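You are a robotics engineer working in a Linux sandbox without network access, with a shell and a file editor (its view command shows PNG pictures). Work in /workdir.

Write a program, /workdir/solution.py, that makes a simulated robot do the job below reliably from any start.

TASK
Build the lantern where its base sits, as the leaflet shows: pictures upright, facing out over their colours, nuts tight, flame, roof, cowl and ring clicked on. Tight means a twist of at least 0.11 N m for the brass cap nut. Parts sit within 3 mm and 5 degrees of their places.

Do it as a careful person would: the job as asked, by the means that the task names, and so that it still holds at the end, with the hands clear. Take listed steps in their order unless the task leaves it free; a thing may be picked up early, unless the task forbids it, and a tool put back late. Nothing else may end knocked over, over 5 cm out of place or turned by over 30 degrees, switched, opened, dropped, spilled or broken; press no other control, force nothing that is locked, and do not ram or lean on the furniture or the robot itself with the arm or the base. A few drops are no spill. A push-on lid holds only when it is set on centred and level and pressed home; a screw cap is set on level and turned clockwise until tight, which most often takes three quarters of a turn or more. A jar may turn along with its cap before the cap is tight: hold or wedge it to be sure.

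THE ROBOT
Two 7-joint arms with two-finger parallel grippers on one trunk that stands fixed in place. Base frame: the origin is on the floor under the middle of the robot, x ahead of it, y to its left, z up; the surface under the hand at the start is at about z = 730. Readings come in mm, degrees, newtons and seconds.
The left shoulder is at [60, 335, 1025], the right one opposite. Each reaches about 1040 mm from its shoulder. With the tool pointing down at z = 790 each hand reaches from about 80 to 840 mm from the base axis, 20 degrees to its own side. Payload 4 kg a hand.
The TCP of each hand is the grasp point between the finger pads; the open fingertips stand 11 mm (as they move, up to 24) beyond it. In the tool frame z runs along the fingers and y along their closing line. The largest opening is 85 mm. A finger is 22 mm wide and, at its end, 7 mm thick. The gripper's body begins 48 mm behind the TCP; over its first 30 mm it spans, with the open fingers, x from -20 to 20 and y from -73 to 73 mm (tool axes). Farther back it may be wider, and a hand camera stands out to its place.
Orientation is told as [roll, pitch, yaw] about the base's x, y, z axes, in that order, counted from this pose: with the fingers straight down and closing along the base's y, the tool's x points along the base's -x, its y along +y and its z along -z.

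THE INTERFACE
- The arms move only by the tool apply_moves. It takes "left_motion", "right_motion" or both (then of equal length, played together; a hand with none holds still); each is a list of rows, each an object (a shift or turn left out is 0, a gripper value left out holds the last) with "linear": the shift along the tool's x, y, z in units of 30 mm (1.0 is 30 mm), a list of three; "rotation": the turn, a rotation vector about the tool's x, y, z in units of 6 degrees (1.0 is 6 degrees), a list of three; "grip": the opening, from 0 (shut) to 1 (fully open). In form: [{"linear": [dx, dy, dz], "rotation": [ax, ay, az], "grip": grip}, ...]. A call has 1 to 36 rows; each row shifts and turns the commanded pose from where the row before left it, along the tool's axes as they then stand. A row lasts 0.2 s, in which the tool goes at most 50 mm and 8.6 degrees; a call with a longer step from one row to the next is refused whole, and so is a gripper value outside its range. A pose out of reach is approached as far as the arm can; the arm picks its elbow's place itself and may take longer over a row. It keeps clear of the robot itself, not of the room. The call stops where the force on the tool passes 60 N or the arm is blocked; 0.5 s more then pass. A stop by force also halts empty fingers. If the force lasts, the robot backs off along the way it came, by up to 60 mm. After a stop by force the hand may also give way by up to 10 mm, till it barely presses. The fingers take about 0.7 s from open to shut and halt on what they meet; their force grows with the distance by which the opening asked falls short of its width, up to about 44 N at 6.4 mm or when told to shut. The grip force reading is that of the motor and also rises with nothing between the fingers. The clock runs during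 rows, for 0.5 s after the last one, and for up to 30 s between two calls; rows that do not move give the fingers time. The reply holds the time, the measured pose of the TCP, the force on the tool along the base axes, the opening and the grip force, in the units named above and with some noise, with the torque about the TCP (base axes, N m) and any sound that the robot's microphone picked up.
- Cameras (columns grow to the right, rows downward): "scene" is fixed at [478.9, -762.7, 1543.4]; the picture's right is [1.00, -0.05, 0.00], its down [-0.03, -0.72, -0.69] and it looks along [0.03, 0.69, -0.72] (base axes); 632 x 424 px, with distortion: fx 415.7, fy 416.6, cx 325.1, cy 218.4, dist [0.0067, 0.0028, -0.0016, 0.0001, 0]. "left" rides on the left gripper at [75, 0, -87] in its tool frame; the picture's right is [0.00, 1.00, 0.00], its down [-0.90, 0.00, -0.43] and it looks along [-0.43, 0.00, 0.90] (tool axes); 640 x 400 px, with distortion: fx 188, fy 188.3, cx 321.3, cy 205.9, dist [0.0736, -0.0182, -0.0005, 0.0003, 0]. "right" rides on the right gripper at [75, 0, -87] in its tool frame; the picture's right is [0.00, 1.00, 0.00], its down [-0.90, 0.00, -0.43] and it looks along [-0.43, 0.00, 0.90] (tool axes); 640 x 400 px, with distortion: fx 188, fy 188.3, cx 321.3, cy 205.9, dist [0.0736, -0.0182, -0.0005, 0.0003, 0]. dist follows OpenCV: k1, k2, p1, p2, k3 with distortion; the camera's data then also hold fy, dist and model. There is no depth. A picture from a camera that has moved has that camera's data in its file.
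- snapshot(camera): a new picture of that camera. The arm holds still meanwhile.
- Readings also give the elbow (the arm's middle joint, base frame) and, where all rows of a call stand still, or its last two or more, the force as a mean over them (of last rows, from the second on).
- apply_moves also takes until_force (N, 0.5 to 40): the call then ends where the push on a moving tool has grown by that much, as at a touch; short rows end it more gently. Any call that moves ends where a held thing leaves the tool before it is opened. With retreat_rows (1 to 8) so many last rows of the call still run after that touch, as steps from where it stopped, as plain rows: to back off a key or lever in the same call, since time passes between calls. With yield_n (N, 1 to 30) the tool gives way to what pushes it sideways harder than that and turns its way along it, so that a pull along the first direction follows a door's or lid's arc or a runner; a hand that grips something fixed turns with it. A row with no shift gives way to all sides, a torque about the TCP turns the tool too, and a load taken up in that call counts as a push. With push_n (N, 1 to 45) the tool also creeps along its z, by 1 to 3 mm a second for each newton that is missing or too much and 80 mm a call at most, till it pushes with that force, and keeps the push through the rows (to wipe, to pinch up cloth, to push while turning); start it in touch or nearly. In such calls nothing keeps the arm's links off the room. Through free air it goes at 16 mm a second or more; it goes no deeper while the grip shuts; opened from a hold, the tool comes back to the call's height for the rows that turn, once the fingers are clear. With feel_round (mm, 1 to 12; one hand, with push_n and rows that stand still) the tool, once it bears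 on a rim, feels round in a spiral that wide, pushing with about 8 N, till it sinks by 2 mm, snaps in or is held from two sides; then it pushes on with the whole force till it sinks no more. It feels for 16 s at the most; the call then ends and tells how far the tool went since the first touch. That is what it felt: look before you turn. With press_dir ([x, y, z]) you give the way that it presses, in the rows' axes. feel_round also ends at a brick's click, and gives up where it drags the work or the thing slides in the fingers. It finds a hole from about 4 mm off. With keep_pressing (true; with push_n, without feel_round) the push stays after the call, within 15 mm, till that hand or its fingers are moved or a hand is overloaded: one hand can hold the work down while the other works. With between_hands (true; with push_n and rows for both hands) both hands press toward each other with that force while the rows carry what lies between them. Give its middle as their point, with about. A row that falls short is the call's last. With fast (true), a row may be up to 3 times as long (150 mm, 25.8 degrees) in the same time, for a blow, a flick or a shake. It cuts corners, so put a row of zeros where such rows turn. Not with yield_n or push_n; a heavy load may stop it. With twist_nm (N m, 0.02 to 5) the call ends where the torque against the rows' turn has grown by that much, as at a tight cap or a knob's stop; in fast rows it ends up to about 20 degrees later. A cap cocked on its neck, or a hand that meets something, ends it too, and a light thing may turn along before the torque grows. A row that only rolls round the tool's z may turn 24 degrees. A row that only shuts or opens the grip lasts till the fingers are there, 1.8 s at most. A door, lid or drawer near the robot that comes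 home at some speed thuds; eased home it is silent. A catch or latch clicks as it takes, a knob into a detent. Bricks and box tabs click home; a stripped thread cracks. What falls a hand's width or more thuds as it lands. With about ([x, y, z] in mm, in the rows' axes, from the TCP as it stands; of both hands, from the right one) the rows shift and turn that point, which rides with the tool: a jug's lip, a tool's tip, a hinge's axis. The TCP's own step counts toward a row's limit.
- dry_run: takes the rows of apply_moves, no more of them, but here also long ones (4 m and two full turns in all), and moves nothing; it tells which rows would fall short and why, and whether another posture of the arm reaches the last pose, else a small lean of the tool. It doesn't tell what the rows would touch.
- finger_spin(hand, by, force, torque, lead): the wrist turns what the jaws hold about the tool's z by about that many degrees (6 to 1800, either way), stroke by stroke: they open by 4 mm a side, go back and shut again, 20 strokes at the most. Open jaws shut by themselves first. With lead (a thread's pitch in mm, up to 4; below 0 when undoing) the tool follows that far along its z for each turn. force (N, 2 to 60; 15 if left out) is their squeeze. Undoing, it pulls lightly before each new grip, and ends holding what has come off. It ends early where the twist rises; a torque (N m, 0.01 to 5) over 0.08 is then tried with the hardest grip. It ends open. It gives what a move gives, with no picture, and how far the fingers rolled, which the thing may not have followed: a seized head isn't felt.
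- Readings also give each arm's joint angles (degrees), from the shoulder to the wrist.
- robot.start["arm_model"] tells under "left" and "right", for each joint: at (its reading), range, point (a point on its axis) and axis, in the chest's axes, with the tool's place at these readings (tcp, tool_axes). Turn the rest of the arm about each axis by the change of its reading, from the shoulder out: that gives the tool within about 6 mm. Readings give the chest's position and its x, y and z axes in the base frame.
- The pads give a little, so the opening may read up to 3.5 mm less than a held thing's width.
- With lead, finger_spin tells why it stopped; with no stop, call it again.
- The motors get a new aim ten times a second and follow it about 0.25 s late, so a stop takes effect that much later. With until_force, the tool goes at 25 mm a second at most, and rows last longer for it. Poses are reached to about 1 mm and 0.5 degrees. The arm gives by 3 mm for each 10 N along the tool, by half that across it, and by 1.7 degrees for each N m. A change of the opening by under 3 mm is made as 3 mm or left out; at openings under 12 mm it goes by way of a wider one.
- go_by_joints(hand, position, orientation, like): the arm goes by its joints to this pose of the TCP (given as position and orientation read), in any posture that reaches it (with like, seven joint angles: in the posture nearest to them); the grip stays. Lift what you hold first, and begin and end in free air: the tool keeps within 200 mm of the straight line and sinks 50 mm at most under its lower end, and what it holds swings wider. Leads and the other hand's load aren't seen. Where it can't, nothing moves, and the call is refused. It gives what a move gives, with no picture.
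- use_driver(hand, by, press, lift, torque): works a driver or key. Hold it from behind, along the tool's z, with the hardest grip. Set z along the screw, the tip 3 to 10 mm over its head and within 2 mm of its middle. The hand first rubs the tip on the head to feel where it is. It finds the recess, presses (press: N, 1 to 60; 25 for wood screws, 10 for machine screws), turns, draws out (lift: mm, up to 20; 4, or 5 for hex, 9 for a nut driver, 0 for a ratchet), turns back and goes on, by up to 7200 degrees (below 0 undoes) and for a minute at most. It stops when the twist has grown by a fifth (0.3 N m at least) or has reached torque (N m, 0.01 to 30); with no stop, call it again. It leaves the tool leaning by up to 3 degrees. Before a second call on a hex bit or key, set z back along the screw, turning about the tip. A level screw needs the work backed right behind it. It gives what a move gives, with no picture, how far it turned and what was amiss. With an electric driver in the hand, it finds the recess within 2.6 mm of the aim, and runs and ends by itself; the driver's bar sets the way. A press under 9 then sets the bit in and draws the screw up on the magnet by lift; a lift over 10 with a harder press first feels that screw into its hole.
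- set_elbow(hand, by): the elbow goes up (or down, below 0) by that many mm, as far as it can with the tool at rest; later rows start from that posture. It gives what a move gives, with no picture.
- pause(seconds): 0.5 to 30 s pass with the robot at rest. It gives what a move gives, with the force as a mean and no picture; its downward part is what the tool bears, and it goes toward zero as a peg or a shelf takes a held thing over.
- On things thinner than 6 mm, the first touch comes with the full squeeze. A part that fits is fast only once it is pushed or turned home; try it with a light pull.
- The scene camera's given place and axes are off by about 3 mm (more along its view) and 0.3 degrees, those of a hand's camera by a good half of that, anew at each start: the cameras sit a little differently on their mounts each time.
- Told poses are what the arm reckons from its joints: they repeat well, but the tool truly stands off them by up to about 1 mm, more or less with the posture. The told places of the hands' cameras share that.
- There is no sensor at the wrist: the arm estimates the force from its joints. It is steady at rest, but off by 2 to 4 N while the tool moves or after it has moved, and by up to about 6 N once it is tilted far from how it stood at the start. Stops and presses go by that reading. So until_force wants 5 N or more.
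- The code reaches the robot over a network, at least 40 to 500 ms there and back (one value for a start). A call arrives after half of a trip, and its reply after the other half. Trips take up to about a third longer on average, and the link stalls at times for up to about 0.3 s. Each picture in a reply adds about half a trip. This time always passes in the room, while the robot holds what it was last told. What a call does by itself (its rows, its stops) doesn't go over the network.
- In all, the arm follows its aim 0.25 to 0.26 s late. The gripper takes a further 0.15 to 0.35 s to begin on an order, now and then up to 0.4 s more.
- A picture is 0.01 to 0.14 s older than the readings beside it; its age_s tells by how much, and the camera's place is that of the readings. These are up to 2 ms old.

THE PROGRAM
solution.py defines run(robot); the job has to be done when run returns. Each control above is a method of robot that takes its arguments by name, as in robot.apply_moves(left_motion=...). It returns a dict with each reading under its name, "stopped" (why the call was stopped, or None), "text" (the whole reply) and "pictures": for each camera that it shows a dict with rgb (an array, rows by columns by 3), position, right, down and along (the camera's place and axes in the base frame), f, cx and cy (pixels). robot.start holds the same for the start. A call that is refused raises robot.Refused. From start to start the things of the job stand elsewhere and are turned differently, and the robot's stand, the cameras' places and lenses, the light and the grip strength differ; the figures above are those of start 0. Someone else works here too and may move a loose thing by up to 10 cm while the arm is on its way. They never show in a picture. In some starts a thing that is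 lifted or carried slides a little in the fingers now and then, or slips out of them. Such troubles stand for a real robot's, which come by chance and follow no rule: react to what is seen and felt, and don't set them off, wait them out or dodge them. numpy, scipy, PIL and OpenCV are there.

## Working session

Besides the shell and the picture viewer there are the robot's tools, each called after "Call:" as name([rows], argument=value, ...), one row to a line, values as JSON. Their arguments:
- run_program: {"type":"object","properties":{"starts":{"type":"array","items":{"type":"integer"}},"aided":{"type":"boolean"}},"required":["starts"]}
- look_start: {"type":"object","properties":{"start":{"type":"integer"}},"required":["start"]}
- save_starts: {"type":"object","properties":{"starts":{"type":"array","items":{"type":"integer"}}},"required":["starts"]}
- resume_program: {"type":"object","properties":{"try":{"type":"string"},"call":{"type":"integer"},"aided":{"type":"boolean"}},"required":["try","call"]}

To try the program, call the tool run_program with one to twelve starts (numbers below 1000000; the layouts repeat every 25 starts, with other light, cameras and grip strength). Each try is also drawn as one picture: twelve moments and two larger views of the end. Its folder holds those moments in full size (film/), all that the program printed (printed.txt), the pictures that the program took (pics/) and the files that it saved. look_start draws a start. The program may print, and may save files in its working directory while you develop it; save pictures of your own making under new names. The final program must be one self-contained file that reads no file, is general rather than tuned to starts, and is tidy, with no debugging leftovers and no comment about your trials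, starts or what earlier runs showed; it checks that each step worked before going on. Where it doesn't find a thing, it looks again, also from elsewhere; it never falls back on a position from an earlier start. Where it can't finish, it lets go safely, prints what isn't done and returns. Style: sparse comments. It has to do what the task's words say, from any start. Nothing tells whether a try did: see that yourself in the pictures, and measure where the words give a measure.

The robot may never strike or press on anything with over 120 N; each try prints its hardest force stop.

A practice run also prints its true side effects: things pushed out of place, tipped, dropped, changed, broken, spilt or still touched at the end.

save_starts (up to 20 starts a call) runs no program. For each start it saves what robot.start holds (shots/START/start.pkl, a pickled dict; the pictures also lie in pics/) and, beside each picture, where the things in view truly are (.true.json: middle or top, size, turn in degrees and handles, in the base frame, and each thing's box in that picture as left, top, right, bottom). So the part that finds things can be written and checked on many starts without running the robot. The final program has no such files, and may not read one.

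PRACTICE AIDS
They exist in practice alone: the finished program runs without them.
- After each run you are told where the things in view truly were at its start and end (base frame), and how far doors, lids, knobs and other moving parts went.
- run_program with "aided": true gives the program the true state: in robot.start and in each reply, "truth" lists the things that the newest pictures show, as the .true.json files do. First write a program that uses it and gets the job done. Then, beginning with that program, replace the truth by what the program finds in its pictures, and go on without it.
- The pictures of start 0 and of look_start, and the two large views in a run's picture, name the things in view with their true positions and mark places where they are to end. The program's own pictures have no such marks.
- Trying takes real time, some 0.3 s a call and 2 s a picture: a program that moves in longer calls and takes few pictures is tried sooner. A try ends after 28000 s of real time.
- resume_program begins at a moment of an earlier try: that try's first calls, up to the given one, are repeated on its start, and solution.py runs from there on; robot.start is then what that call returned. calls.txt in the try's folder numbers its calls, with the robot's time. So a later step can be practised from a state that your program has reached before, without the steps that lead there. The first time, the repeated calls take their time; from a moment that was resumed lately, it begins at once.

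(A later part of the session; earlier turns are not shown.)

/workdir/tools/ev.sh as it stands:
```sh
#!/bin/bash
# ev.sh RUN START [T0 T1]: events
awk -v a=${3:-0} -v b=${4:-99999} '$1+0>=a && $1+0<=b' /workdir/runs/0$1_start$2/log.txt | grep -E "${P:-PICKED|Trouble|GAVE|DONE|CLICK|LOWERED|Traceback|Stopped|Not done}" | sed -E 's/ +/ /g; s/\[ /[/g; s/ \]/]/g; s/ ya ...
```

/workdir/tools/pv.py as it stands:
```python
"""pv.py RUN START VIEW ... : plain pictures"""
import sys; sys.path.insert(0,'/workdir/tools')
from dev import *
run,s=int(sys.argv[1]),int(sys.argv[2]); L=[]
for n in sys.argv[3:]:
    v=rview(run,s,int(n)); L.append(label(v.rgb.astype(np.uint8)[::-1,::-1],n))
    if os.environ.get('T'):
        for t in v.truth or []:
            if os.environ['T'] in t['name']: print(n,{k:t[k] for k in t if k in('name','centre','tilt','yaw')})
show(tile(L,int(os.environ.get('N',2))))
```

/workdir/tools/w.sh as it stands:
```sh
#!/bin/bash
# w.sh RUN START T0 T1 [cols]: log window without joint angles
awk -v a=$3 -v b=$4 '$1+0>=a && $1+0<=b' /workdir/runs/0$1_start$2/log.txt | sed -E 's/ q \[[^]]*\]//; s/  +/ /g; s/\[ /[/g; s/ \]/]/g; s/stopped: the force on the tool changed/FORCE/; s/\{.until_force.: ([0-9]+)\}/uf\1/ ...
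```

```bash
cd /workdir && sed -n 271,530p src/h_*.py; cat dev/log.py
```

```text
    def put_down(self, arm, goal):
        part, tool = arm.part, goal @ inverse(arm.hold)
        for stand in self.scene.stands:
            if norm((carry(goal, part.shape.centre) - stand.centre)[:2]) < stand.shape.half[0] / 2 + 3:
                part.origin = goal
                with part.bound_for(stand, goal):
                    self.insert(arm)
                part.certain = True
                return
        self.move(arm, arm.eased(raised(tool, 42)))
        if arm.feel(raised(tool, 4), 5):
            arm.feel(raised(tool, -0.5), 1)
        arm.follow([arm.pose])
        self.release(arm)

    def post_helper(self, arm):
        """Brings the free hand's camera to where it sees the held part and its mates from the side."""
        helper, part = self.other(arm), arm.part
        wide, _, high = part.shape.corners.max(0)
        targets = carry(part.pose, [(x * wide, 0, z) for x in (-0.8, 0, 0.8) for z in (-20, 0, high / 3, high / 1.5)])
        lowered = Thing(arm.hand.shape, part.seat @ inverse(arm.hold))
        space = Space(self.scene, self.scene.known() + [arm.hand, lowered])
        bones = cKDTree(np.vstack([arm.bones(arm.pose), arm.bones(lowered.pose)]))

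        def bother(pose):
            berth = bones.query(helper.bones(pose))[0].min()
            return np.inf if berth < 160 else max(220 - berth, 0) / 40 + edgewise(part, pose)

        poses = space.viewpoints(helper, targets, [part, lowered], 110 + 0.6 * part.shape.radius, 65,
                                 [part.centre - carry(arm.pose, CAMERA_AT)], bother)
        return helper if self.take_station(helper, poses, space) else None

    def lower(self, arm, seat):
        """Slides the held part down to its seat; returns how far above that it stops."""
        legs = [(arm.part.entry - 17, 1.2), (10, 5)] if arm.part.guided else []
        for height, step in legs + [(-14, 1.3)]:
            descent = (arm.aim @ arm.hold)[2, 3] - seat[2, 3] - height
            if descent > 0.5 and not arm.feel(raised(arm.aim, -descent), step):
                break
        return arm.part.pose[2, 3] - seat[2, 3]

    def insert(self, arm):
        part, snug = arm.part, min(0.4 * arm.part.entry, 3)

        def over(seat, height):
            return raised(seat, part.entry + height) @ inverse(arm.hold)

        self.move(arm, arm.eased(over(true_seat(part), 30)))
        helper = self.post_helper(arm)
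        for offset in RETRY_OFFSETS:
            seat = self.sight(arm, helper)
            aimed = over(seat @ shift(*offset, 0), 2.5)
            if not arm.approach(aimed, arm.hold[:3, 3]):
                arm.follow([raised(arm.pose, 10)] * 2)
                arm.approach(raised(aimed, arm.pose[2, 3] - aimed[2, 3] - 7), arm.hold[:3, 3])
            proud = self.lower(arm, seat)
            if proud > snug and part.shape is not PANEL:
                arm.feel_round()
                proud = self.lower(arm, seat)
            if snug < proud < 25:
                proud = self.lower(arm, self.sight(arm, helper))
            if proud < (25 if part.guided else snug + 0.5):
                self.release(arm)
                views = [hand.look() for hand in (arm, helper) if hand] if proud < 3.5 else self.inspect(part)
                return self.confirm(part, part.seat, views)
            arm.feel(raised(arm.pose, max(part.entry + 7 - proud, 7)), 5, 12)
        raise Mishap(f'the {part.name} does not go home')

    def confirm(self, part, seat, views):
        """Checks in pictures that a part that was let go sits in its seat."""
        guesses = [(raised(seat, proud), (1.5, 1.5, 2, 1.5, 1.5, 3), proud / 500)
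                   for proud in range(0, 1 + 24 * part.guided, 4)]
        part.pose, support = best_fit(part.shape, guesses, views, self.scene.known(part, part.centre, 200))
        if support < 0.3 or norm(carry(seat, part.shape.centre) - part.centre) > 5:
            raise Mishap(f'the {part.name} is not seen in its seat')
        part.pose = seat

    def grip_seated(self, part, width, height):
        """Grips a seated part with the fingertips at this height on it, as upright as an arm can; returns that arm."""
        options = []
        for arm, lean in itertools.product(self.arms, range(-20, 21)):
            grip = backed(tool_pose((height + abs(lean) / 5) * Z, 0, lean), fingertip(width))
            tools = part.pose @ part.shape.repeats @ grip
            costs = abs(lean) + effort(arm, tools, 3) + np.abs(arm.posture(tools)[2]) / 200
            options.append((costs.min(), arm, tools[costs.argmin()]))
        _, arm, tool = min(options, key=lambda option: option[0])
        self.call_up(arm)
        self.move(arm, arm.eased(raised(tool, 45)), width + 12)
        arm.follow([arm.eased(raised(tool, 25))], step=10)
        if not self.take_hold(arm, tool, width):
            self.release(arm)
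            part.placed = False
            raise Mishap(f'the {part.name} is not in its seat')
        return arm

    def press(self, part):
        if not any('snap' in arm.sounds for arm in self.arms):
            arm = self.grip_seated(part, part.knob[0], part.knob[1] + 1.5)
            arm.bear_down()
            self.release(arm)
            if 'snap' not in arm.sounds:
                part.placed = False
                raise Mishap(f'the {part.name} did not click')
        for arm in self.arms:
            arm.sounds = ''

    def tighten(self, nut):
        arm = self.grip_seated(nut, NUT.pinch.width, 3)
        for _ in range(7):
            arm.call('finger_spin', hand=arm.side, by=1500, force=20, torque=0.16, lead=PITCH / 2)
            slipped_at = re.findall(r'at about ([\d.]+) N m', arm.reply['text'])
            tight = 'rose to the torque' in arm.reply['text'] or any(float(twist) >= 0.13 for twist in slipped_at)
            if tight or arm.gap < arm.width or arm.outstretched:
                break
        self.release(arm)
        nut.pose = raised(nut.seat, -THREAD)
        if not tight:
            raise Mishap('a cap nut is not tight yet')
        self.confirm(nut, nut.pose, [arm.look()])

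    def recover(self):
        """Puts back what a hand still holds and brings both hands clear."""
        for arm in sorted(self.arms, key=lambda arm: arm.part is not None):
            if arm.part:
                self.lift(arm)
                self.put_down(arm, arm.part.origin)
            try:
                self.park(arm)
            except Mishap:
                arm.feel(arm.eased(raised(backed(arm.aim, 30), 30)), 5, 15)
                self.park(arm)

    def fallen(self, part):
        """Where to look first for a part that has slipped out."""
        for pose in part.origin, part.seat:
            if norm((part.centre - carry(pose, part.shape.centre))[:2]) < 15:
                return pose
        back = 40 * unit((part.origin - part.pose)[:3, 3] * (1, 1, 0))
        return self.scene.laid(part.shape, shift(-part.pose[:3, 3]) @ part.pose, part.centre + back)

    def set_aside(self, part):
        space, options = Space(self.scene, self.scene.known(part)), []
        for part.pose in part.pose @ part.shape.flips:
            if transfer := plan_detour(self.arms, part, space):
                options.append((transfer, part.pose))
        if not options:
            raise Mishap(f'the {part.name} cannot be reached')
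        transfer, part.pose = min(options, key=lambda option: option[0].cost)
        self.pick(part, transfer)
        self.put_down(transfer.arm, transfer.goal)

    def clear_ahead(self, part):
        """Moves a part out while it can be had, if the lantern would hem it in by the time it is due."""
        def cost(things):
            transfer = self.plan(part, things) or plan_detour(self.arms, part, Space(self.scene, things))
            return transfer.cost if transfer else np.inf

        if part.pose is None or norm(local(self.scene.site, part.centre) - 50 * X) > 200:
            return
        if not part.inspected:
            self.locate(part)
        index = self.scene.parts.index(part)
        built = [Thing(earlier.shape, earlier.seat) for earlier in self.scene.parts[:index]]
        left = [later for later in self.scene.parts[index + 1:] if later.pose is not None]
        if cost(self.scene.jig + built + left) > max(cost(self.scene.known(part)) + 0.2, 3):
            self.locate(part)
            if plan_detour(self.arms, part, Space(self.scene, self.scene.known(part))):
                self.set_aside(part)

    def install(self, part):
        while not part.placed:
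            if not part.certain:
                self.locate(part)
            seats = part.seat @ part.shape.repeats
            if not part.knob and any(np.less(apart(part.pose, seat), (2, 8)).all() for seat in seats):
                part.placed = True
            elif transfer := self.plan(part):
                part.seat = transfer.goal
                self.pick(part, transfer)
                self.insert(transfer.arm)
                part.placed = True
            elif part.detours < 6:
                part.detours += 1
                self.set_aside(part)
            else:
                raise Lost(f'the {part.name} offers no grip')
        if part.shape is NUT:
            self.tighten(part)
        if part.knob:
            self.press(part)
        part.done = True

    def persist(self, step, part, tries=12):
        for attempt in range(tries):
            try:
                if attempt:
                    self.recover()
                return step(part)
            except Mishap as mishap:
                print(f'Trouble: {mishap}.')
                if isinstance(mishap, Slipped):
                    part.pose, part.astray = self.fallen(part), True
                    part.tried.clear()
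        raise Lost(f'the {part.name} could not be fitted')

    def build(self):
        self.survey()
        parts = self.scene.parts
        for previous, part in zip(parts[-1:] + parts, parts):
            if part.shape in (CUP, POST, PANEL) and previous.shape is not part.shape:
                for late in parts:
                    if late.shape in (NUT, COWL, RING):
                        self.persist(self.clear_ahead, late)
            self.persist(self.install, part)

    def stand_back(self):
        """Ends with both hands empty and clear; a part that cannot be put back is set down where it is."""
        for attempt in range(4 if self.scene else 0):
            try:
                for arm in self.arms:
                    if arm.part and attempt > 1:
                        arm.feel(raised(arm.aim, -300), 5)
                        self.release(arm)
                return self.recover()
            except Mishap as mishap:
                print(f'Trouble: {mishap}.')


def edgewise(part, tool):
    """Cost of a tool pose whose camera sees little of a panel's faces."""
    sight = unit(local(part.pose, carry(tool, CAMERA_AT)) - part.shape.centre)
    return 9 * (1 - sight[1] ** 2) ** 3 if part.shape is PANEL else 0


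def true_seat(part):
    """The part's seat, moved as its mates stand off theirs where it meets them."""
    if not part.mates:
        return part.seat
    middle, foot = carry(part.seat, part.shape.centre), carry(part.seat, part.shape.corners)[:, 2].min()
    mouth = shift(*middle[:2], foot + part.entry) @ turn((bearing(part.seat[:3, 1]) - 90) * Z)
    nominal = np.array([np.clip(local(mouth, mate.seat[:3, 3]), -46, 46) * X for mate in part.mates])
    actual = np.array([carry(inverse(mouth) @ mate.pose @ inverse(mate.seat) @ mouth, point)
                       for mate, point in zip(part.mates, nominal)])
    skew = np.degrees(actual[:, 1] @ nominal[:, 0] / (nominal[:, 0] @ nominal[:, 0] + 1))
    return mouth @ shift(*actual.mean(0)[:2], 0) @ turn(skew * Z) @ inverse(mouth) @ part.seat


def run(robot):
    builder = Builder(robot)
    try:
        builder.build()
    except (Mishap, Lost) as trouble:
        print(f'Stopped: {trouble}.')
    builder.stand_back()
    left = [part.name for part in builder.scene.parts if not part.done] if builder.scene else ['everything']
    print('Not done: ' + ', '.join(left) + '.' if left else 'The lantern is built.')


# ================================================================ development logging (not in the final program)
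import os, pickle, time, traceback, sys
np.set_printoptions(precision=1, suppress=True, linewidth=200)
_T0 = time.time(); _LOG = open('log.txt', 'w'); _say = print
_START = int(os.getcwd().split('start')[-1]) if 'start' in os.getcwd() else -1
_S = {'b': None, 'n': 0, 't': 0, 'stack': [], 'truth': []}
def print(*a):
    _say('%6.1f' % _S['t'], *a, file=_LOG, flush=True)
_KN = {id(v): k for k, v in list(globals().items()) if isinstance(v, Kind)}
def _pz(pose): return '%s t%.1f@%.0f' % (pose[:3, 3], angle(pose[:3, 2], Z), bearing(pose[:3, 2]))
def _truth(part):
    tt = [t for t in _S['truth'] or [] if part.name in t['name'] and 'centre' in t]
    if not tt or part.pose is None: return ''
    t = min(tt, key=lambda t: norm(t['centre'] - part.centre))
    return 'TRUE-est %s tilt %s/%.1f yaw %s' % (t['centre'] - part.centre, t.get('tilt'), angle(part.pose[:3, 2], Z), t.get('yaw'))
_call = Arm.call
class _Stop(BaseException): pass
LIMIT, REAL = 3900, 7000
def _logged_call(self, control, **k):
    before = self.reply
    if _S['t'] > LIMIT or time.time() - _T0 > REAL: raise _Stop()
    try:
        return _call(self, control, **k)
    finally:
        r, h = self.reply, self.side
        if r is not before:
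            old, _S['t'], _S['truth'] = _S['truth'] or [], r['time'], r.get('truth')
            held = [a.part.name for a in _S['b'].arms if a.part]
            for a, b in zip(old, _S['truth'] or []):
                if a['name'] == b['name'] and not any(n in a['name'] for n in held) and norm(np.subtract(a['centre'], b['centre'])) > 4: print('MOVED', a['name'], a['centre'], b['centre'], b.get('tilt'), '/'.join(_S['stack']))
            ex = [l for l in r['text'].split('\n') if l and not l.startswith(('time', 'left_', 'right_', 'chest', 'left joints', 'right joints'))]
            rows = k.get(h + '_motion', [])
            o = {a: b for a, b in k.items() if a not in (h + '_motion', 'press_dir', 'position', 'orientation', 'like', 'hand')}
            print('   ', h[0], '/'.join(_S['stack'][-1:]), len(rows) or control, o or '', self.pose[:3, 3], np.array(r[h + '_orientation']), 'F', np.array(r[h + '_contact_force']),
                  'M', r[h + '_moment'], 'g', r[h + '_finger_gap'], r[h + '_grasp_force'], 'q', np.round(r[h + '_joint angles']).astype(int), *ex)
Arm.call = _logged_call
def _look(self):
    r = self.robot.snapshot(camera=self.side); p = dict(r['pictures'][self.side]); v = View(p, self)
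    _S['truth'] = r.get('truth'); _S['n'] += 1; v.n = _S['n']; sc = _S['b'].scene
    p['rgb'] = cv2.imencode('.png', p['rgb'], [cv2.IMWRITE_PNG_COMPRESSION, 1])[1]
    os.makedirs('v', exist_ok=True)
    pickle.dump(dict(picture=p, side=self.side, pose=self.pose, gap=self.gap, bias=self.bias, mount=self.mount, grey=self.grey, truth=r.get('truth'), tag=list(_S['stack']),
                     site=sc and sc.site, poses=sc and [q.pose for q in sc.parts], seats=sc and [q.seat for q in sc.parts], time=_S['t'],
                     arms=[(a.pose, a.gap, a.part and sc.parts.index(a.part), a.hold) for a in _S['b'].arms]), open('v/%d.pkl' % v.n, 'wb'))
    print('    look', v.n, self.side[0], '/'.join(_S['stack']))
    return v
Arm.look = _look
_fit = fit
def fit(shape, pose, views, *a, **k):
    out = _fit(shape, pose, views, *a, **k)
    if _S['stack'] and _S['stack'][-1] not in ('recognise', 'held', 'best', 'trace'):
        print('  fit', _KN.get(id(shape)), [v.n for v in views], 'sup %.2f' % out[1], 'd', out[0][:3, 3] - pose[:3, 3], 'rot', rotation_vector(out[0] @ inverse(pose)), '->', _pz(out[0]), 'off', *[v.offset for v in views if v.offset.any()])
        pickle.dump((_KN.get(id(shape)), [(v.n, v.pose) for v in views], pose, out, list(_S['stack'])), open('fits.pkl', 'ab'))
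    return out
_held = fit_held
def fit_held(shape, pose, views, *a):
    _S['stack'].append('held'); t0 = time.process_time()
    try: out = _held(shape, pose, views, *a)
    finally: _S['stack'].pop()
    sup = _fit(shape, out, views, [0.01] * 6, 1, others=a[0])[1]
    print('  held', _KN.get(id(shape)), [v.n for v in views], 'sup %.2f' % sup, 'd', out[:3, 3] - pose[:3, 3], 'rot', rotation_vector(out @ inverse(pose)), 'off', *[v.offset for v in views], 'cpu %.0f' % (time.process_time() - t0))
    pickle.dump((_KN.get(id(shape)), [(v.n, v.pose) for v in views], pose, (out, sup), list(_S['stack'])), open('fits.pkl', 'ab'))
    return out
_best = best_fit
def best_fit(kind, guesses, views, *a):
    if _S['stack'][-1] in ('held', 'trace'): return _best(kind, guesses, views, *a)
    _S['stack'].append('best')
    try: out = _best(kind, guesses, views, *a)
    finally: _S['stack'].pop()
    pose = guesses[0][0]
    print('  fit', _KN.get(id(kind)), [v.n for v in views], 'sup %.2f' % out[1], 'd', out[0][:3, 3] - pose[:3, 3], 'rot', rotation_vector(out[0] @ inverse(pose)))
    pickle.dump((_KN.get(id(kind)), [(v.n, v.pose) for v in views], pose, out, list(_S['stack'])), open('fits.pkl', 'ab'))
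    return out
def _wrap(cls, name, after=None):
    if not hasattr(cls, name): return
    f = getattr(cls, name)
    def g(self, *a, **k):
        _S['stack'].append(name); t0 = time.process_time()
        try:
            out = f(self, *a, **k)
        finally:
            _S['stack'].pop()
        if after: after(self, out, time.process_time() - t0, *a, **k)
        return out
    setattr(cls, name, g)
def _rec(self, out, dt, part, views, spot, *a, **k):
    print('  recognise', part.name, [v.n for v in views], spot, k or '', 'score %.2f' % out[0], carry(out[1], part.shape.centre), 'tilt %.0f' % angle(out[1][:3, 2], Z), 'cpu %.0f' % dt)
    pickle.dump((_KN.get(id(part.shape)), [(v.n, v.pose) for v in views], spot, out[::-1], _S['stack'] + ['recognise']), open('fits.pkl', 'ab'))
def _surv(self, out, dt):
    print('SITE', _pz(self.scene.site), 'yaw %.2f' % bearing(self.scene.site[:3, 0]), [(a.bias, a.mount[:3, 3]) for a in self.arms], 'cpu %.0f' % dt)
    pickle.dump([p.pose for p in self.scene.parts], open('found.pkl', 'wb'))
    for p in self.scene.parts: print('FOUND', p.name, None if p.pose is None else '%s %.0f' % (p.centre, angle(p.pose[:3, 2], Z)))
def _pick(self, out, dt, part, t):
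    print('PICKED', part.name, t.arm.side, 'cost %.1f' % t.cost, 'width', t.width, 'open', t.opening, 'lean %.0f->%.0f' % (angle((part.origin @ t.grip)[:3, 2], -Z), angle((t.goal @ t.grip)[:3, 2], -Z)), _truth(part))
def _sight(self, out, dt, arm, *a, **k):
    print('SIGHT', arm.part.name, 'part', _pz(arm.part.pose), 'seat', _pz(out), 'yaw %.1f/%.1f' % (bearing(arm.part.pose[:3, 0]), bearing(out[:3, 0])), _truth(arm.part))
_wrap(Scene, 'trace', lambda s, o, dt, part, views, w: print('  trace', part.name, [v.n for v in views], w, 'score %.2f' % o[0], carry(o[1], part.shape.centre), 'tilt %.0f yaw %.0f normal %.0f' % (angle(o[1][:3, 2], Z), bearing(-o[1][:3, 0]), angle(o[1][:3, 1], Z)), 'cpu %.0f' % dt))
_wrap(Scene, 'recognise', _rec); _wrap(Builder, 'survey', _surv); _wrap(Builder, 'pick', _pick); _wrap(Builder, 'sight', _sight)
_wrap(Builder, 'locate', lambda s, o, dt, part, *a: print('LOCATED', part.name, part.centre, 'cpu %.0f' % dt, _truth(part)))
_wrap(Builder, 'lower', lambda s, o, dt, arm, *a: print('LOWERED', arm.part.name, 'proud %.1f' % o, _truth(arm.part)))
_wrap(Builder, 'install', lambda s, o, dt, part: print('DONE', part.name, 'real %d' % (time.time() - _T0), _truth(part)))
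_wrap(Arm, 'bear_down'); _wrap(Arm, 'unfold', lambda s, o, dt, *a: print('UNFOLDED', s.side, '/'.join(_S['stack'])))
def _manages(self, poses):
    t0 = time.time(); rows = rows_through([self.aim] + poses[:-1:1 + len(poses) // 35] + poses[-1:])
    text = self.robot.dry_run(**{self.side + '_motion': rows})['text']; _S['dry'] = _S.get('dry', 0) + time.time() - t0
    if 'fall short' in text: print('SHORT', self.side, '/'.join(_S['stack']), len(rows), text[-170:], 'real %d' % _S['dry'])
    return 'fall short' not in text
Arm.manages = _manages
for _n in 'calibrate tour search track_down inspect release put_down post_helper insert tighten recover set_aside park move lift confirm press grip_seated'.split(): _wrap(Builder, _n)
_persist = Builder.persist
TRIES = 6
def _go_on(self, step, part, **k):
    try:
        return _persist(self, step, part, TRIES)
    except Exception as e:
        print('GAVE UP', part.name, e if isinstance(e, (Mishap, Lost)) else traceback.format_exc()); _say('GAVE UP', part.name)
        _S['fails'] = _S.get('fails', 0) + 1
        if _S['fails'] > GO_ON: raise _Stop()
        try: self.recover()
        except Mishap as m:
            print('recover failed', m)
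            for a in self.arms:
                a.part = None; a.aim = a.pose; a.set_gap(a.gap + 12); a.follow([a.eased(raised(a.aim, max(0, 1000 - a.aim[2, 3])))])
GO_ON = 1
Builder.persist = _go_on
_init = Builder.__init__
def _new(self, robot):
    _S['b'] = self; _init(self, robot)
Builder.__init__ = _new
_run = run
def run(robot):
    try: _run(robot)
    except _Stop: _say('GUARD')
    except Exception as e:
        print(traceback.format_exc()); _say('CRASH', repr(e)[:100])
```

```bash
cd /workdir && P='PICKED|Trouble|GAVE|DONE|LOWERED|held|look|SIGHT|trace' C=170 tools/ev.sh 27 800 780 1750 | grep -v "^[0-9. ]*look" | head -120; python tools/pv.py 27 800 93 94 95 97
```

```text
 781.8 DONE post  
 800.3 PICKED post left cost 0.7 width 20 open 38 lean 9->9 
 811.0 held POST [89, 90] sup 0.53 d [0.3 0.6 0.1] rot [0.2 -0. -0.1] off [-0.4 -0.8 0.4] [-0.6 -0.2 0.5] cpu 1
 811.0 SIGHT post part [605.9 31.6 924.7] t0.5@-134 seat [605.3 31.5 750.] t0.0@0 yaw 0.1/0.0 
 831.7 LOWERED post proud 0.6 
 834.5 DONE post  
 856.4 PICKED flower panel left cost 0.9 width 3 open 21 lean 18->18 
 867.7 held PANEL [94, 95] sup 0.56 d [4. 0.5 -7.3] rot [0.2 -2.5 -0.1] off [-0.1 -0.1 1.1] [0.2 -0. 0.3] cpu 1
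 867.7 SIGHT flower panel part [664.9 31.4 899.] t2.3@-173 seat [659.5 30.5 757.3] t0.0@0 yaw -0.0/-0.1 
 877.9 LOWERED flower panel proud 117.1 
 879.8 held PANEL [96, 97] sup 0.50 d [0.1 0.6 0.1] rot [0.2 0.1 0.] off [0.1 -0.3 0.6] [0.1 0.1 -0.] cpu 1
 879.8 SIGHT flower panel part [659.7 31.5 882.1] t0.1@-37 seat [659.2 30.5 757.8] t0.0@0 yaw -0.0/-0.0 
 889.9 LOWERED flower panel proud 116.2 
 891.7 held PANEL [98, 99] sup 0.45 d [0.1 0.2 -0.] rot [0.1 0. -0.1] off [0.1 -0.4 0.5] [0.2 0.1 -0.2] cpu 1
 891.7 SIGHT flower panel part [659.4 31.5 882.5] t0.2@-48 seat [659.2 30.5 757.9] t0.0@0 yaw -0.2/-0.1 
 902.0 LOWERED flower panel proud 116.8 
 904.7 held PANEL [100, 101] sup 0.52 d [0.2 0.2 0.2] rot [0. -0.5 -0.1] off [-0.3 -0.3 0.3] [0.1 0.1 -0.2] cpu 1
 904.7 SIGHT flower panel part [660.7 30.6 882.8] t0.9@173 seat [659.4 30.5 758.1] t0.0@0 yaw -0.3/-0.1 
 914.9 LOWERED flower panel proud 115.9 
 916.8 held PANEL [102, 103] sup 0.54 d [-0.2 -0.1 -0.1] rot [-0.1 0.3 0.] off [-0.2 -0.2 0.6] [0.2 0.1 -0.1] cpu 1
 916.8 SIGHT flower panel part [659.9 29.9 883.1] t0.2@-8 seat [659.4 30.3 757.8] t0.0@0 yaw -0.1/-0.1 
 926.9 LOWERED flower panel proud 116.1 
 929.5 held PANEL [104, 105] sup 0.47 d [0.3 0.1 -8.3] rot [0. -0.2 0.] off [-0.2 -0.4 0.4] [0.2 0.1 -0.2] cpu 1
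 929.5 SIGHT flower panel part [661.1 30.9 874.6] t0.1@-49 seat [659.4 30.4 758.] t0.0@0 yaw -0.1/-0.0 
 947.4 LOWERED flower panel proud 108.3 
 950.5 held PANEL [106, 107] sup 0.44 d [0.2 0.2 -0.] rot [0.1 0.1 -0.1] off [-0.2 -0.4 0.4] [0.2 0. -0.2] cpu 1
 950.5 SIGHT flower panel part [659.7 31.4 882.5] t0.3@-153 seat [659.3 30.5 758.] t0.0@0 yaw -0.0/-0.1 
 962.0 LOWERED flower panel proud 107.9 
 965.1 held PANEL [108, 109] sup 0.56 d [-0.4 0.5 7.5] rot [0.1 -0.3 -0.] off [-0.4 -0.4 0.4] [0.2 0.1 -0.1] cpu 1
 965.1 SIGHT flower panel part [660. 32.4 890.5] t0.5@-155 seat [659.5 30.6 758.] t0.0@0 yaw -0.1/-0.1 
 975.2 LOWERED flower panel proud 118.3 
 976.2 Trouble: the flower panel does not go home.
 995.4 held PANEL [110, 111] sup 0.57 d [0.9 2.7 -10.3] rot [1.2 -0.2 -0.1] off [0.2 0.3 0.1] [0.1 0.2 0.7] cpu 1
 995.4 SIGHT flower panel part [663.5 170. 778.4] t1.5@-87 seat [664.8 165.5 738.3] t0.1@-54 yaw 90.0/86.3 
1005.0 LOWERED flower panel proud 21.3 
1006.6 held PANEL [112, 113] sup 0.61 d [0.1 0. 0.1] rot [0. 0. 0.1] off [-0. 0.2 0.1] [0.3 0.2 0.6] cpu 1
1006.6 SIGHT flower panel part [664. 166. 759.8] t0.2@-30 seat [665. 165.6 738.3] t0.1@-51 yaw 86.4/89.4 
1010.0 LOWERED flower panel proud 21.5 
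1011.8 held PANEL [114, 115] sup 0.61 d [0.2 0. 0.1] rot [-0. -0.1 0.1] off [0.1 0.2 0.1] [0.3 0.1 0.5] cpu 1
1011.8 SIGHT flower panel part [664.5 165. 766.1] t0.3@45 seat [664.8 165.5 738.3] t0.1@-50 yaw 86.6/90.8 
1019.0 LOWERED flower panel proud 21.4 
1019.8 held PANEL [116, 117] sup 0.59 d [-0. 0.5 0.] rot [0. 0. 0.1] off [-0.1 -0.2 0.1] [0.3 0.2 0.5] cpu 1
1019.8 SIGHT flower panel part [665.3 165.9 759.7] t0.5@-108 seat [665. 166. 738.3] t0.1@-52 yaw 90.9/88.2 
1023.1 LOWERED flower panel proud 21.5 
1024.9 held PANEL [118, 119] sup 0.64 d [0.2 -0.4 -0.1] rot [-0. -0.1 0.] off [-0.1 0.4 0.3] [0.3 0.1 0.5] cpu 1
1024.9 SIGHT flower panel part [665.5 166.1 766.3] t0.5@-127 seat [665.1 165.2 738.1] t0.1@-53 yaw 91.0/87.0 
1032.3 LOWERED flower panel proud 21.5 
1033.1 held PANEL [120, 121] sup 0.58 d [0.1 -0.1 -0.1] rot [0. 0.1 -0.1] off [-0.2 0.1 0.1] [0.3 0.1 0.5] cpu 1
1033.1 SIGHT flower panel part [665.1 164.3 759.9] t0.1@-138 seat [665.5 165.6 738.2] t0.1@-61 yaw 87.1/79.1 
1036.7 LOWERED flower panel proud 21.5 
1038.5 held PANEL [122, 123] sup 0.64 d [0.1 -0.3 -0.] rot [-0. -0. 0.1] off [-0. 0.3 0.1] [0.3 0.1 0.5] cpu 1
1038.5 SIGHT flower panel part [664.9 164.2 766.5] t0.1@166 seat [665. 165.3 738.2] t0.1@-52 yaw 87.2/88.5 
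1049.6 LOWERED flower panel proud 21.3 
1050.4 held PANEL [124, 125] sup 0.59 d [-0.1 0.6 -0.] rot [0.1 0.1 0.1] off [-0.2 0. 0.1] [0.3 0.2 0.6] cpu 1
1050.4 SIGHT flower panel part [666.4 165.8 759.5] t0.5@-51 seat [665.2 165.8 738.3] t0.1@-51 yaw 88.6/89.0 
1053.7 LOWERED flower panel proud 21.2 
1056.4 held PANEL [126, 127] sup 0.64 d [0.2 -0.1 0.] rot [-0. -0.1 0.1] off [0.2 0.2 0.] [0.2 0.2 0.6] cpu 1
1056.4 SIGHT flower panel part [666.3 166.5 766.4] t0.5@-54 seat [665. 165.5 738.4] t0.1@-59 yaw 88.7/81.7 
1063.6 LOWERED flower panel proud 21.3 
1065.2 held PANEL [128, 129] sup 0.60 d [-0.2 -0.1 -0.1] rot [0.1 0.1 -0.] off [0.1 0.2 0.1] [0.2 0.2 0.5] cpu 1
1065.2 SIGHT flower panel part [665. 167.2 759.7] t0.0@-97 seat [665.3 165.6 738.3] t0.1@-66 yaw 81.8/74.7 
1068.8 LOWERED flower panel proud 21.2 
1071.4 held PANEL [130, 131] sup 0.60 d [-0. -0.1 0.] rot [-0.1 -0. 0.1] off [0.2 0.1 0.1] [0.2 0.2 0.6] cpu 1
1071.4 SIGHT flower panel part [665.5 166.6 765.7] t0.0@150 seat [665.2 165.3 738.3] t0.1@-64 yaw 81.9/76.4 
1080.6 LOWERED flower panel proud 21.2 
1081.4 held PANEL [132, 133] sup 0.56 d [0.1 1.4 -0.4] rot [0.4 -0. 0.1] off [0.5 -0.3 0.] [0.2 0.2 0.6] cpu 1
1081.4 SIGHT flower panel part [665. 165.4 759.1] t0.4@-82 seat [664.9 165.9 738.3] t0.1@-64 yaw 76.4/76.4 
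1085.0 LOWERED flower panel proud 20.8 
1086.8 held PANEL [134, 135] sup 0.60 d [-0.1 -0.3 0.] rot [-0.2 0. 0.1] off [0.5 -0.2 0.1] [0.1 0.3 0.5] cpu 1
1086.8 SIGHT flower panel part [664.9 165.3 765.9] t0.3@-75 seat [664.9 165.7 738.3] t0.1@-64 yaw 76.5/76.0 
1096.1 LOWERED flower panel proud 20.7 
1096.9 held PANEL [136, 137] sup 0.54 d [0.4 0.1 0.1] rot [0. -0.1 -0.1] off [0.2 -0.2 -0.] [0.3 0.1 0.5] cpu 1
1096.9 SIGHT flower panel part [664.4 166. 759.1] t0.3@-93 seat [665.3 166. 738.4] t0.1@-65 yaw 75.9/75.0 
1100.4 LOWERED flower panel proud 20.7 
1103.0 held PANEL [138, 139] sup 0.61 d [-0.3 0. 0.1] rot [-0.1 0. 0.2] off [0.2 -0.2 -0.] [0.1 0.3 0.6] cpu 1
1103.0 SIGHT flower panel part [664.4 166.2 765.7] t0.3@-83 seat [665.2 165.8 738.4] t0.1@-66 yaw 76.1/74.4 
1112.0 LOWERED flower panel proud 21.0 
1113.6 held PANEL [140, 141] sup 0.57 d [0.2 0.1 0.1] rot [0.1 0.1 -0.1] off [0.2 -0.3 -0.1] [0.2 0.2 0.6] cpu 1
1113.6 SIGHT flower panel part [665.6 165.7 759.5] t0.3@36 seat [665.4 165.9 738.4] t0.1@-68 yaw 74.2/72.2 
1117.0 LOWERED flower panel proud 21.0 
1118.0 Trouble: the flower panel does not go home.
1135.5 held PANEL [142, 143] sup 0.58 d [-0.5 0.2 -0.1] rot [0. 0.1 0.1] off [0.7 -0.2 0.1] [-0. 0.1 0.3] cpu 1
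1135.5 SIGHT flower panel part [664.6 165.3 788.2] t0.3@29 seat [664.8 166.2 738.3] t0.1@-66 yaw 72.3/74.1 
1145.4 LOWERED flower panel proud 20.7 
1146.2 held PANEL [144, 145] sup 0.60 d [0.4 -0. 0.1] rot [-0.1 -0.1 -0.1] off [0.2 0.1 0.] [-0.3 0.3 0.5] cpu 1
1146.2 SIGHT flower panel part [665.7 166.1 759.1] t0.3@-151 seat [665.3 165.7 738.4] t0.1@-67 yaw 74.0/73.4 
1149.7 LOWERED flower panel proud 20.9 
1152.3 held PANEL [146, 147] sup 0.61 d [-0.3 -0.4 0.] rot [0. 0.1 0.] off [0.6 0.1 0.] [-0.2 0.3 0.5] cpu 1
1152.3 SIGHT flower panel part [664.9 166.1 766.3] t0.3@-153 seat [664.8 165.6 738.3] t0.1@-64 yaw 74.0/76.6 
1161.7 LOWERED flower panel proud 20.8 
1163.4 held PANEL [148, 149] sup 0.60 d [0.1 0.3 -0.] rot [0.1 -0.1 -0.] off [0.3 -0. 0.] [-0.2 0.2 0.5] cpu 1
1163.4 SIGHT flower panel part [665. 166.7 759.3] t0.4@-72 seat [665. 165.7 738.4] t0.1@-63 yaw 76.3/77.7 
1166.9 LOWERED flower panel proud 20.9 
1169.5 held PANEL [150, 151] sup 0.62 d [0.3 -0. -0.] rot [-0. -0.1 -0.1] off [0.4 -0.2 0.1] [-0.2 0.3 0.5] cpu 1
1169.5 SIGHT flower panel part [664.9 166.7 766.1] t0.2@-82 seat [665. 165.9 738.3] t0.1@-63 yaw 76.2/77.8 
1178.7 LOWERED flower panel proud 20.9 
1179.5 held PANEL [152, 153] sup 0.59 d [-0.3 -0.2 0.] rot [0. 0.1 0.1] off [0.2 0.2 -0.] [-0.2 0.3 0.5] cpu 1
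1179.5 SIGHT flower panel part [664.9 164.6 759.4] t0.2@51 seat [665. 165.4 738.4] t0.1@-58 yaw 78.1/82.0 
1183.1 LOWERED flower panel proud 21.0 
1185.7 held PANEL [154, 155] sup 0.62 d [0.4 0. 0.1] rot [-0. -0.1 -0.1] off [0.1 -0.1 0.] [-0.2 0.3 0.5] cpu 1
1185.7 SIGHT flower panel part [664.6 164.5 766.1] t0.3@85 seat [665.1 165.8 738.3] t0.1@-59 yaw 78.1/81.8 
1194.8 LOWERED flower panel proud 20.8 
1195.6 held PANEL [156, 157] sup 0.56 d [-0.3 -0. 0.] rot [0.1 0.1 0.1] off [0.2 0.3 0.1] [-0.2 0.3 0.5] cpu 1
1195.6 SIGHT flower panel part [666.1 165.1 759.1] t0.5@-51 seat [665.2 165.7 738.3] t0.1@-63 yaw 81.6/77.3 
1199.1 LOWERED flower panel proud 21.0 
1201.0 held PANEL [158, 159] sup 0.61 d [-0. 0. -0.] rot [-0. -0. 0.1] off [0.2 0.1 0.1] [-0.2 0.3 0.5] cpu 1
1201.0 SIGHT flower panel part [665.6 165.1 766.] t0.5@-57 seat [665.1 165.7 738.3] t0.1@-59 yaw 81.7/81.3 
1208.5 LOWERED flower panel proud 21.1 
1210.1 held PANEL [160, 161] sup 0.56 d [-0.2 0.2 -0.1] rot [0.1 -0. 0.] off [0.3 0.1 0.1] [-0.2 0.3 0.5] cpu 1
1210.1 SIGHT flower panel part [665.9 167.2 759.4] t0.3@-141 seat [664.9 165.7 738.3] t0.1@-59 yaw 81.3/80.9 
1213.5 LOWERED flower panel proud 21.0 
1215.4 held PANEL [162, 163] sup 0.59 d [0.3 -0.1 0.1] rot [-0. -0. -0.1] off [0.2 0.1 0.1] [-0.2 0.3 0.5] cpu 1
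1215.4 SIGHT flower panel part [665.8 166.7 766.1] t0.4@-147 seat [664.9 165.7 738.3] t0.1@-58 yaw 81.2/82.8 
1224.8 LOWERED flower panel proud 21.2 
1226.4 held PANEL [164, 165] sup 0.57 d [0. 0.3 -0.] rot [0.1 0. -0.] off [0.4 0.1 0.1] [-0.1 0.2 0.5] cpu 1
1226.4 SIGHT flower panel part [664.5 164.6 759.5] t0.2@-47 seat [664.7 165.6 738.3] t0.1@-56 yaw 82.9/84.5 
1230.0 LOWERED flower panel proud 20.9 
1231.8 held PANEL [166, 167] sup 0.65 d [0.1 -0.1 0.1] rot [-0.1 -0. 0.1] off [0.1 0.1 0.1] [-0.1 0.2 0.4] cpu 1
1231.8 SIGHT flower panel part [665.4 164.5 765.7] t0.2@158 seat [664.9 165.6 738.3] t0.1@-53 yaw 83.1/87.3 
1239.4 LOWERED flower panel proud 21.2 
```

View /tmp/m.png

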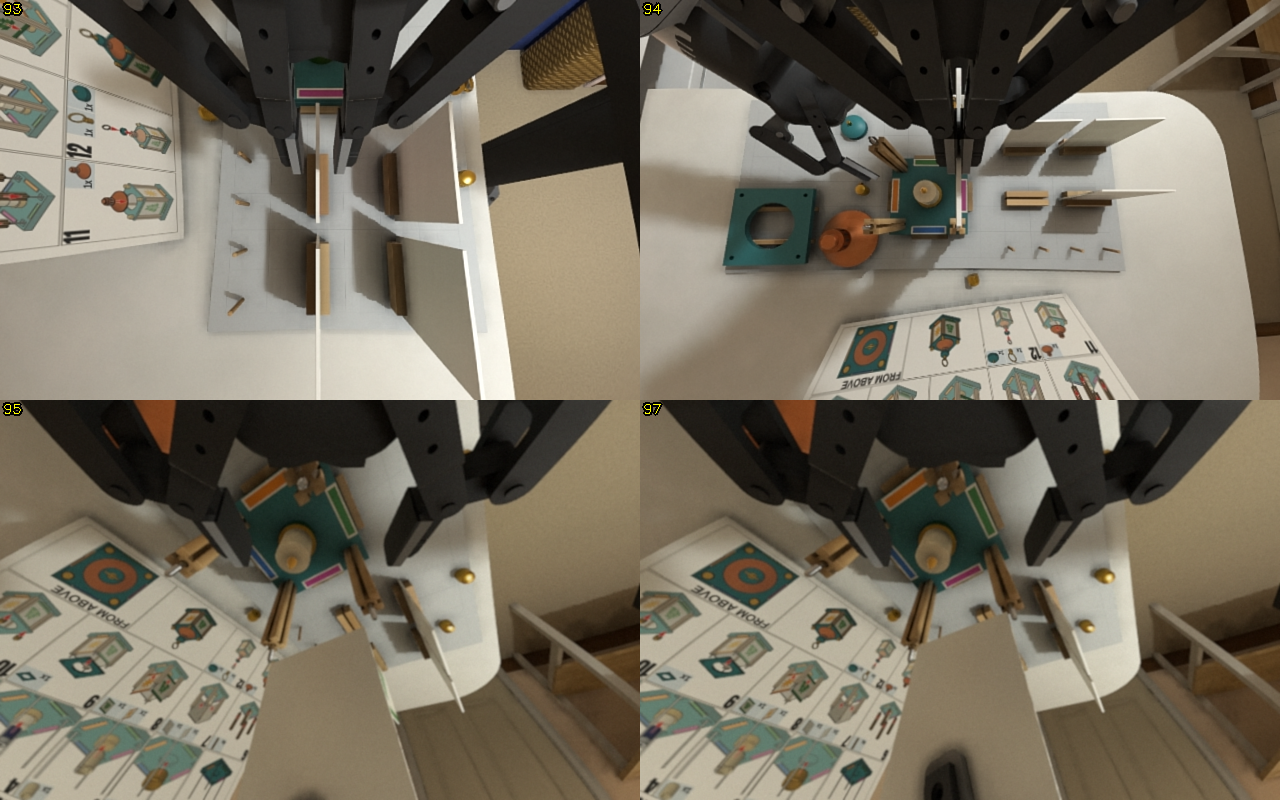

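```bash
cd /workdir && sed -n 1,200p tools/dev.py | grep -n "def \|^import\|^from" ; sed -n '/def vdraw/,/^def /p' tools/dev.py; sed -n '/def rview/,/^def vdraw/p' tools/dev.py; cat tools/held.py | head -40
```

```text
1:import sys,glob; sys.path.insert(0,'/workdir/tools')
2:from cam import pk,tile,show,crop,proj,start,ortho,onz,tri
3:import pickle,os
8:from cal0 import adj
10:def pic0(run,n):
14:def dots(p,P,centre,half,size=450,col=(255,0,0)):
20:def vis(p,shape,pose):
23:def rpy(pos,o):
26:    def __init__(s): s.bias=np.zeros(3); s.mount=np.eye(4)
29:def mkview(p,arms):
34:def survey(s):
38:def vdots(v,P,centre,half,size=300,col=(255,0,0),im=None):
45:def vdraw(v,shape,pose,size=300,half=None,**k):
47:def calibrated(s):
52:def truths(V):
59:def mkscene(s):
66:def rview(run,s,n,pose=None):
76:def rscene(v):
80:def rfits(run,s):
85:def label(im,t):
def vdraw(v,shape,pose,size=300,half=None,**k):
    return vdots(v,carry(pose,visible_edges(v,shape,pose,**k)[0]),carry(pose,shape.centre),half or shape.radius*1.5,size)
def calibrated(s):
def rview(run,s,n,pose=None):
    d=pickle.load(open(f'/workdir/runs/{run:03d}_start{s}/v/{n}.pkl','rb')); a=FakeArm()
    a.pose,a.gap,a.bias,a.mount,a.grey,a.side=d['pose'],d['gap'],d['bias'],d['mount'],d['grey'],d['side']
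    if 'survey' in d['tag']:
        fs=sorted(glob.glob(f'/workdir/runs/{run:03d}_start{s}/v/*.pkl'),key=lambda f:int(f.split('/')[-1][:-4]))
        e=next(e for e in (pickle.load(open(f,'rb')) for f in fs[n:]) if e['side']==a.side and 'survey' not in e['tag'])
        a.pose=shift(e['bias']-a.bias)@a.pose; a.bias,a.mount,a.grey=e['bias'],e['mount'],e['grey']; d['site']=e['site']
    p=dict(d['picture']); p['rgb']=cv2.imdecode(p['rgb'],1); v=View(p,a); v.d=d; v.n=n; v.truth=d['truth']
    if pose is not None: v.offset=pose[:3,3]-v.pose[:3,3]
    return v
def rscene(v):
    sc=Scene(v.d['site'])
    for p,a,b in zip(sc.parts,v.d['poses'],v.d['seats']): p.pose,p.seat=a,b
    return sc
def rfits(run,s):
    f=open(f'/workdir/runs/{run:03d}_start{s}/fits.pkl','rb'); out=[]
    try:
        while True: out.append(pickle.load(f))
    except EOFError: return out
def label(im,t):
    im=np.ascontiguousarray(im); cv2.putText(im,t,(3,13),0,0.45,(0,0,0),3); cv2.putText(im,t,(3,13),0,0.45,(255,255,0),1); return im
"""Collects the sights of runs as test cases."""
import sys,re; sys.path.insert(0,'/workdir/tools')
from dev import *
def cases(run,s):
    return [f for f in rfits(run,s) if f[4][-1]=='sight' and f[0] and not isinstance(f[2],tuple)]
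def case(run,s,n):
    F=[f for f in rfits(run,s) if f[4][-1]=='sight' and f[1][0][0]==n]; f=F[-1]
    views=[rview(run,s,m,vp) for m,vp in f[1]]; v=views[0]; sc=rscene(v)
    pose,gap,idx,hold=v.d['arms'][v.arm.side=='right']; part=sc.parts[idx]
    things=sc.known(None,part.seat[:3,3],200)+[Thing(finger_shape(round(gap)),pose)]
    tool=shift(v.offset)@pose; others=[t for t in things if t is not part]
    pads=shift(carry(tool,(fingertip(gap)-10)*Z))@turn((bearing(tool[:3,1])-90)*Z)
    return dict(kind=KINDS[f[0]],name=f[0],views=views,tool=tool,pads=pads,others=others,before=f[2],after=f[3][0],sup=f[3][1],part=part,scene=sc,mates=[g[3][0] for g in F[:-1]],things=things)
def index():
    out=[]
    for f in sorted(glob.glob('/workdir/runs/01[68]_start*/log.txt')+glob.glob('/workdir/runs/019_start*/log.txt')+glob.glob('/workdir/runs/02*_start*/log.txt')):
        run=int(f.split('/')[-2][:3]); s=int(f.split('start')[1].split('/')[0]); cur=None; k=0; last=None
        for l in open(f):
            if 'PICKED' in l: k=0; cur=None
            if m:=re.search(r'held (\w+) \[(\d+)',l): cur=dict(run=run,s=s,n=int(m[2]),name=m[1],k=k,proud=None); out.append(cur); k+=1
            if m:=re.search(r' [lr] (insert|lower) \d+ (?:\{.*?\})? *\[(.*?)\] \[(.*?)\]',l):
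                p=rpy(np.array(m[2].split(),float),np.array(m[3].split(),float))
                if cur and m[1]=='lower' and 'aimed' not in cur: cur['aimed'],cur['next']=last,p
                last=p
            if (m:=re.search(r'LOWERED .* proud ([-\d.]+)',l)) and cur and cur['proud'] is None: cur['proud']=float(m[1])
    return out
if __name__=='__main__':
    I=index(); pickle.dump(I,open('/tmp/index.pkl','wb')); import collections; print(collections.Counter(c['name'] for c in I))
```

```bash
cd /workdir && tools/w.sh 27 800 840 892 260 | cut -c1-230
```

```text
 843.2 r move 20 [444.6 -524.9 999.3] [0.3 0.6 179.8] F [-0.4 0.8 -1.3] g 85.1 0.2
 847.5 l move 18 [664.2 163.6 891.] [0.1 17.9 -90.] F [0.1 0.9 1.] g 20.8 0.0
 847.5 fit PANEL [93] sup 0.76 d [0.1 -1.2 -0.] rot [0.1 0.1 -0.1] -> [664.9 164.6 738.4] t0.1@-50 off
 848.7 l pick 2 [664. 162.3 874.6] [0.1 17.9 -90.] F [-0.4 0.1 2.] g 20.8 0.1
 850.3 l pick 5 uf7 [664.8 161.8 851.7] [-0.4 18.1 -90.1] F [-0.9 1. 1.8] g 20.8 0.1
 851.4 l pick 2 [665. 161.8 850.6] [-0.4 18.1 -90.1] F [-0.6 1. 2.2] g 20.8 0.3
 852.4 l pick 2 [664.9 161.6 848.4] [-0.4 18.1 -90.1] F [-0.9 1.5 1.9] g 20.8 0.0
 853.4 l pick 2 [665.8 162.1 847.6] [-0.4 18.1 -90.1] F [-1.1 1.1 1.7] g 20.8 0.1
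 854.8 l pick 1 [665.7 162. 847.6] [-0.4 18.1 -90.1] F [-1.4 1.2 1.6] g 2.6 36.7
 856.4 l lift 5 [666. 162. 892.4] [-0.4 18.1 -90.1] F [0.7 -0.1 -0.5] g 2.6 36.3
 856.4 PICKED flower panel left cost 0.9 width 3 open 21 lean 18->18 
 861.5 l move 21 [658.7 31.1 1015.1] [-0.1 17.8 -179.9] F [1. 2. 0.3] g 2.6 36.5
 866.0 r post_helper 19 [612.2 -50.5 904.] [1.1 60.1 -119.2] F [0.8 -0.9 -1.7] g 85.1 0.1
 866.9 l sight 1 [659.1 30.8 1015.6] [-0.1 17.7 -179.9] F [-0.2 1.3 0.1] g 2.6 36.4
 867.7 l sight 1 [659.1 30.8 1015.5] [-0.1 17.7 -179.9] F [-0.2 1.4 0.2] g 2.6 36.5
 867.7 fit POST [94, 95] sup 0.59 d [-0.9 -0.2 0.1] rot [0.1 0.1 0.] -> [714. 30.6 750.5] t0.2@-56 off [-0.1 -0.1 1.1] [0.2 -0. 0.3]
 867.7 fit POST [94, 95] sup 0.49 d [-0.4 -0. -0.] rot [0. -0. -0.4] -> [604.5 30.7 750.3] t0.1@-115 off [-0.1 -0.1 1.1] [0.2 -0. 0.3]
 867.7 held PANEL [94, 95] sup 0.56 d [4. 0.5 -7.3] rot [0.2 -2.5 -0.1] off [-0.1 -0.1 1.1] [0.2 -0. 0.3] cpu 1
 867.7 SIGHT flower panel part [664.9 31.4 899.] t2.3@-173 seat [659.5 30.5 757.3] t0.0@0 yaw -0.0/-0.1 
 870.5 l insert 4 uf7 [658.2 30. 999.] [0.4 15.5 -179.8] F [-0.5 -0.1 0.] g 2.6 36.7
 871.5 l insert 2 [658.4 31.6 997.2] [0.3 15.5 -179.8] F [-0.2 -0.8 -0.6] g 2.6 36.9
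 872.5 l insert 2 [657.7 30.1 995.9] [0.3 15.5 -179.8] F [0. 0.4 -0.1] g 2.6 36.5
 873.5 l insert 2 [658.2 30.9 994.3] [0.3 15.5 -179.8] F [-0.2 0.4 0.5] g 2.6 36.4
 875.9 l lower 17 uf7 [658.7 30.8 991.1] [0.3 15.4 -179.8] F [-0.3 1. 2.4] g 2.6 37.1 stopped in row 9 (left hand): the force on the tool changed by as much as was asked; the commanded pose now lies on the row's line, as far along
 877.9 l lower 14 uf7 [658.7 30.9 991.1] [0.3 15.4 -179.9] F [-0.5 1.9 1.7] g 2.6 36.8 stopped in row 7 (left hand): the force on the tool changed by as much as was asked; the commanded pose now lies on the row's line, as far alon
 877.9 LOWERED flower panel proud 117.1 
 879.0 l insert 2 uf12 [658. 30.8 998.7] [0.3 15.5 -179.9] F [1. 1. -1.3] g 2.6 37.3
 879.8 l sight 1 [658.2 31.1 998.7] [0.3 15.5 -179.8] F [1. 0.9 -1.7] g 2.6 36.5
 879.8 fit POST [96, 97] sup 0.53 d [-0.4 -0. 0.1] rot [0.2 -0.2 0.] -> [714.5 30.7 750.4] t0.3@-126 off [0.1 -0.3 0.6] [0.1 0.1 -0.]
 879.8 fit POST [96, 97] sup 0.46 d [-0.3 -0.1 -0.1] rot [0.1 -0.1 -0.7] -> [604.6 30.6 750.3] t0.1@-129 off [0.1 -0.3 0.6] [0.1 0.1 -0.]
 879.8 held PANEL [96, 97] sup 0.50 d [0.1 0.6 0.1] rot [0.2 0.1 0.] off [0.1 -0.3 0.6] [0.1 0.1 -0.] cpu 1
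 879.8 SIGHT flower panel part [659.7 31.5 882.1] t0.1@-37 seat [659.2 30.5 757.8] t0.0@0 yaw -0.0/-0.0 
 882.2 l insert 1 uf7 [657.6 29.9 998.7] [0.3 15.5 -179.8] F [1.8 1.6 -1.2] g 2.6 36.8
 883.2 l insert 2 [657.6 30.1 998.7] [0.3 15.5 -179.8] F [2.3 1.5 -1.2] g 2.6 37.2
 884.2 l insert 2 [657.8 29.9 996.1] [0.3 15.5 -179.8] F [2.7 2.2 -0.8] g 2.6 36.1
 885.2 l insert 2 [657.8 30. 995.1] [0.3 15.5 -179.8] F [2.4 2.1 -1.] g 2.6 36.5
 887.9 l lower 17 uf7 [657.6 30.3 990.6] [0.3 15.4 -179.8] F [1. 1. 0.] g 2.6 36.8 stopped in row 11 (left hand): the force on the tool changed by as much as was asked; the commanded pose now lies on the row's line, as far along a
 889.9 l lower 13 uf7 [657.7 30.3 990.6] [0.3 15.4 -179.9] F [0.9 1.3 0.5] g 2.6 36.5 stopped in row 7 (left hand): the force on the tool changed by as much as was asked; the commanded pose now lies on the row's line, as far along
 889.9 LOWERED flower panel proud 116.2 
 890.9 l insert 2 uf12 [657.7 30.8 998.9] [0.3 15.5 -179.8] F [1.7 0.7 -1.3] g 2.6 36.3
 891.7 l sight 1 [657.8 30.9 999.1] [0.3 15.5 -179.8] F [1.7 0.7 -1.2] g 2.6 36.7
 891.7 fit POST [98, 99] sup 0.54 d [-0.6 -0. 0.] rot [0.3 -0.1 0.1] -> [714.3 30.7 750.4] t0.3@-115 off [0.1 -0.4 0.5] [0.2 0.1 -0.2]
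 891.7 fit POST [98, 99] sup 0.46 d [-0.4 -0.1 -0.1] rot [0.1 -0. -0.6] -> [604.5 30.6 750.3] t0.1@-97 off [0.1 -0.4 0.5] [0.2 0.1 -0.2]
 891.7 held PANEL [98, 99] sup 0.45 d [0.1 0.2 -0.] rot [0.1 0. -0.1] off [0.1 -0.4 0.5] [0.2 0.1 -0.2] cpu 1
 891.7 SIGHT flower panel part [659.4 31.5 882.5] t0.2@-48 seat [659.2 30.5 757.9] t0.0@0 yaw -0.2/-0.1 
```

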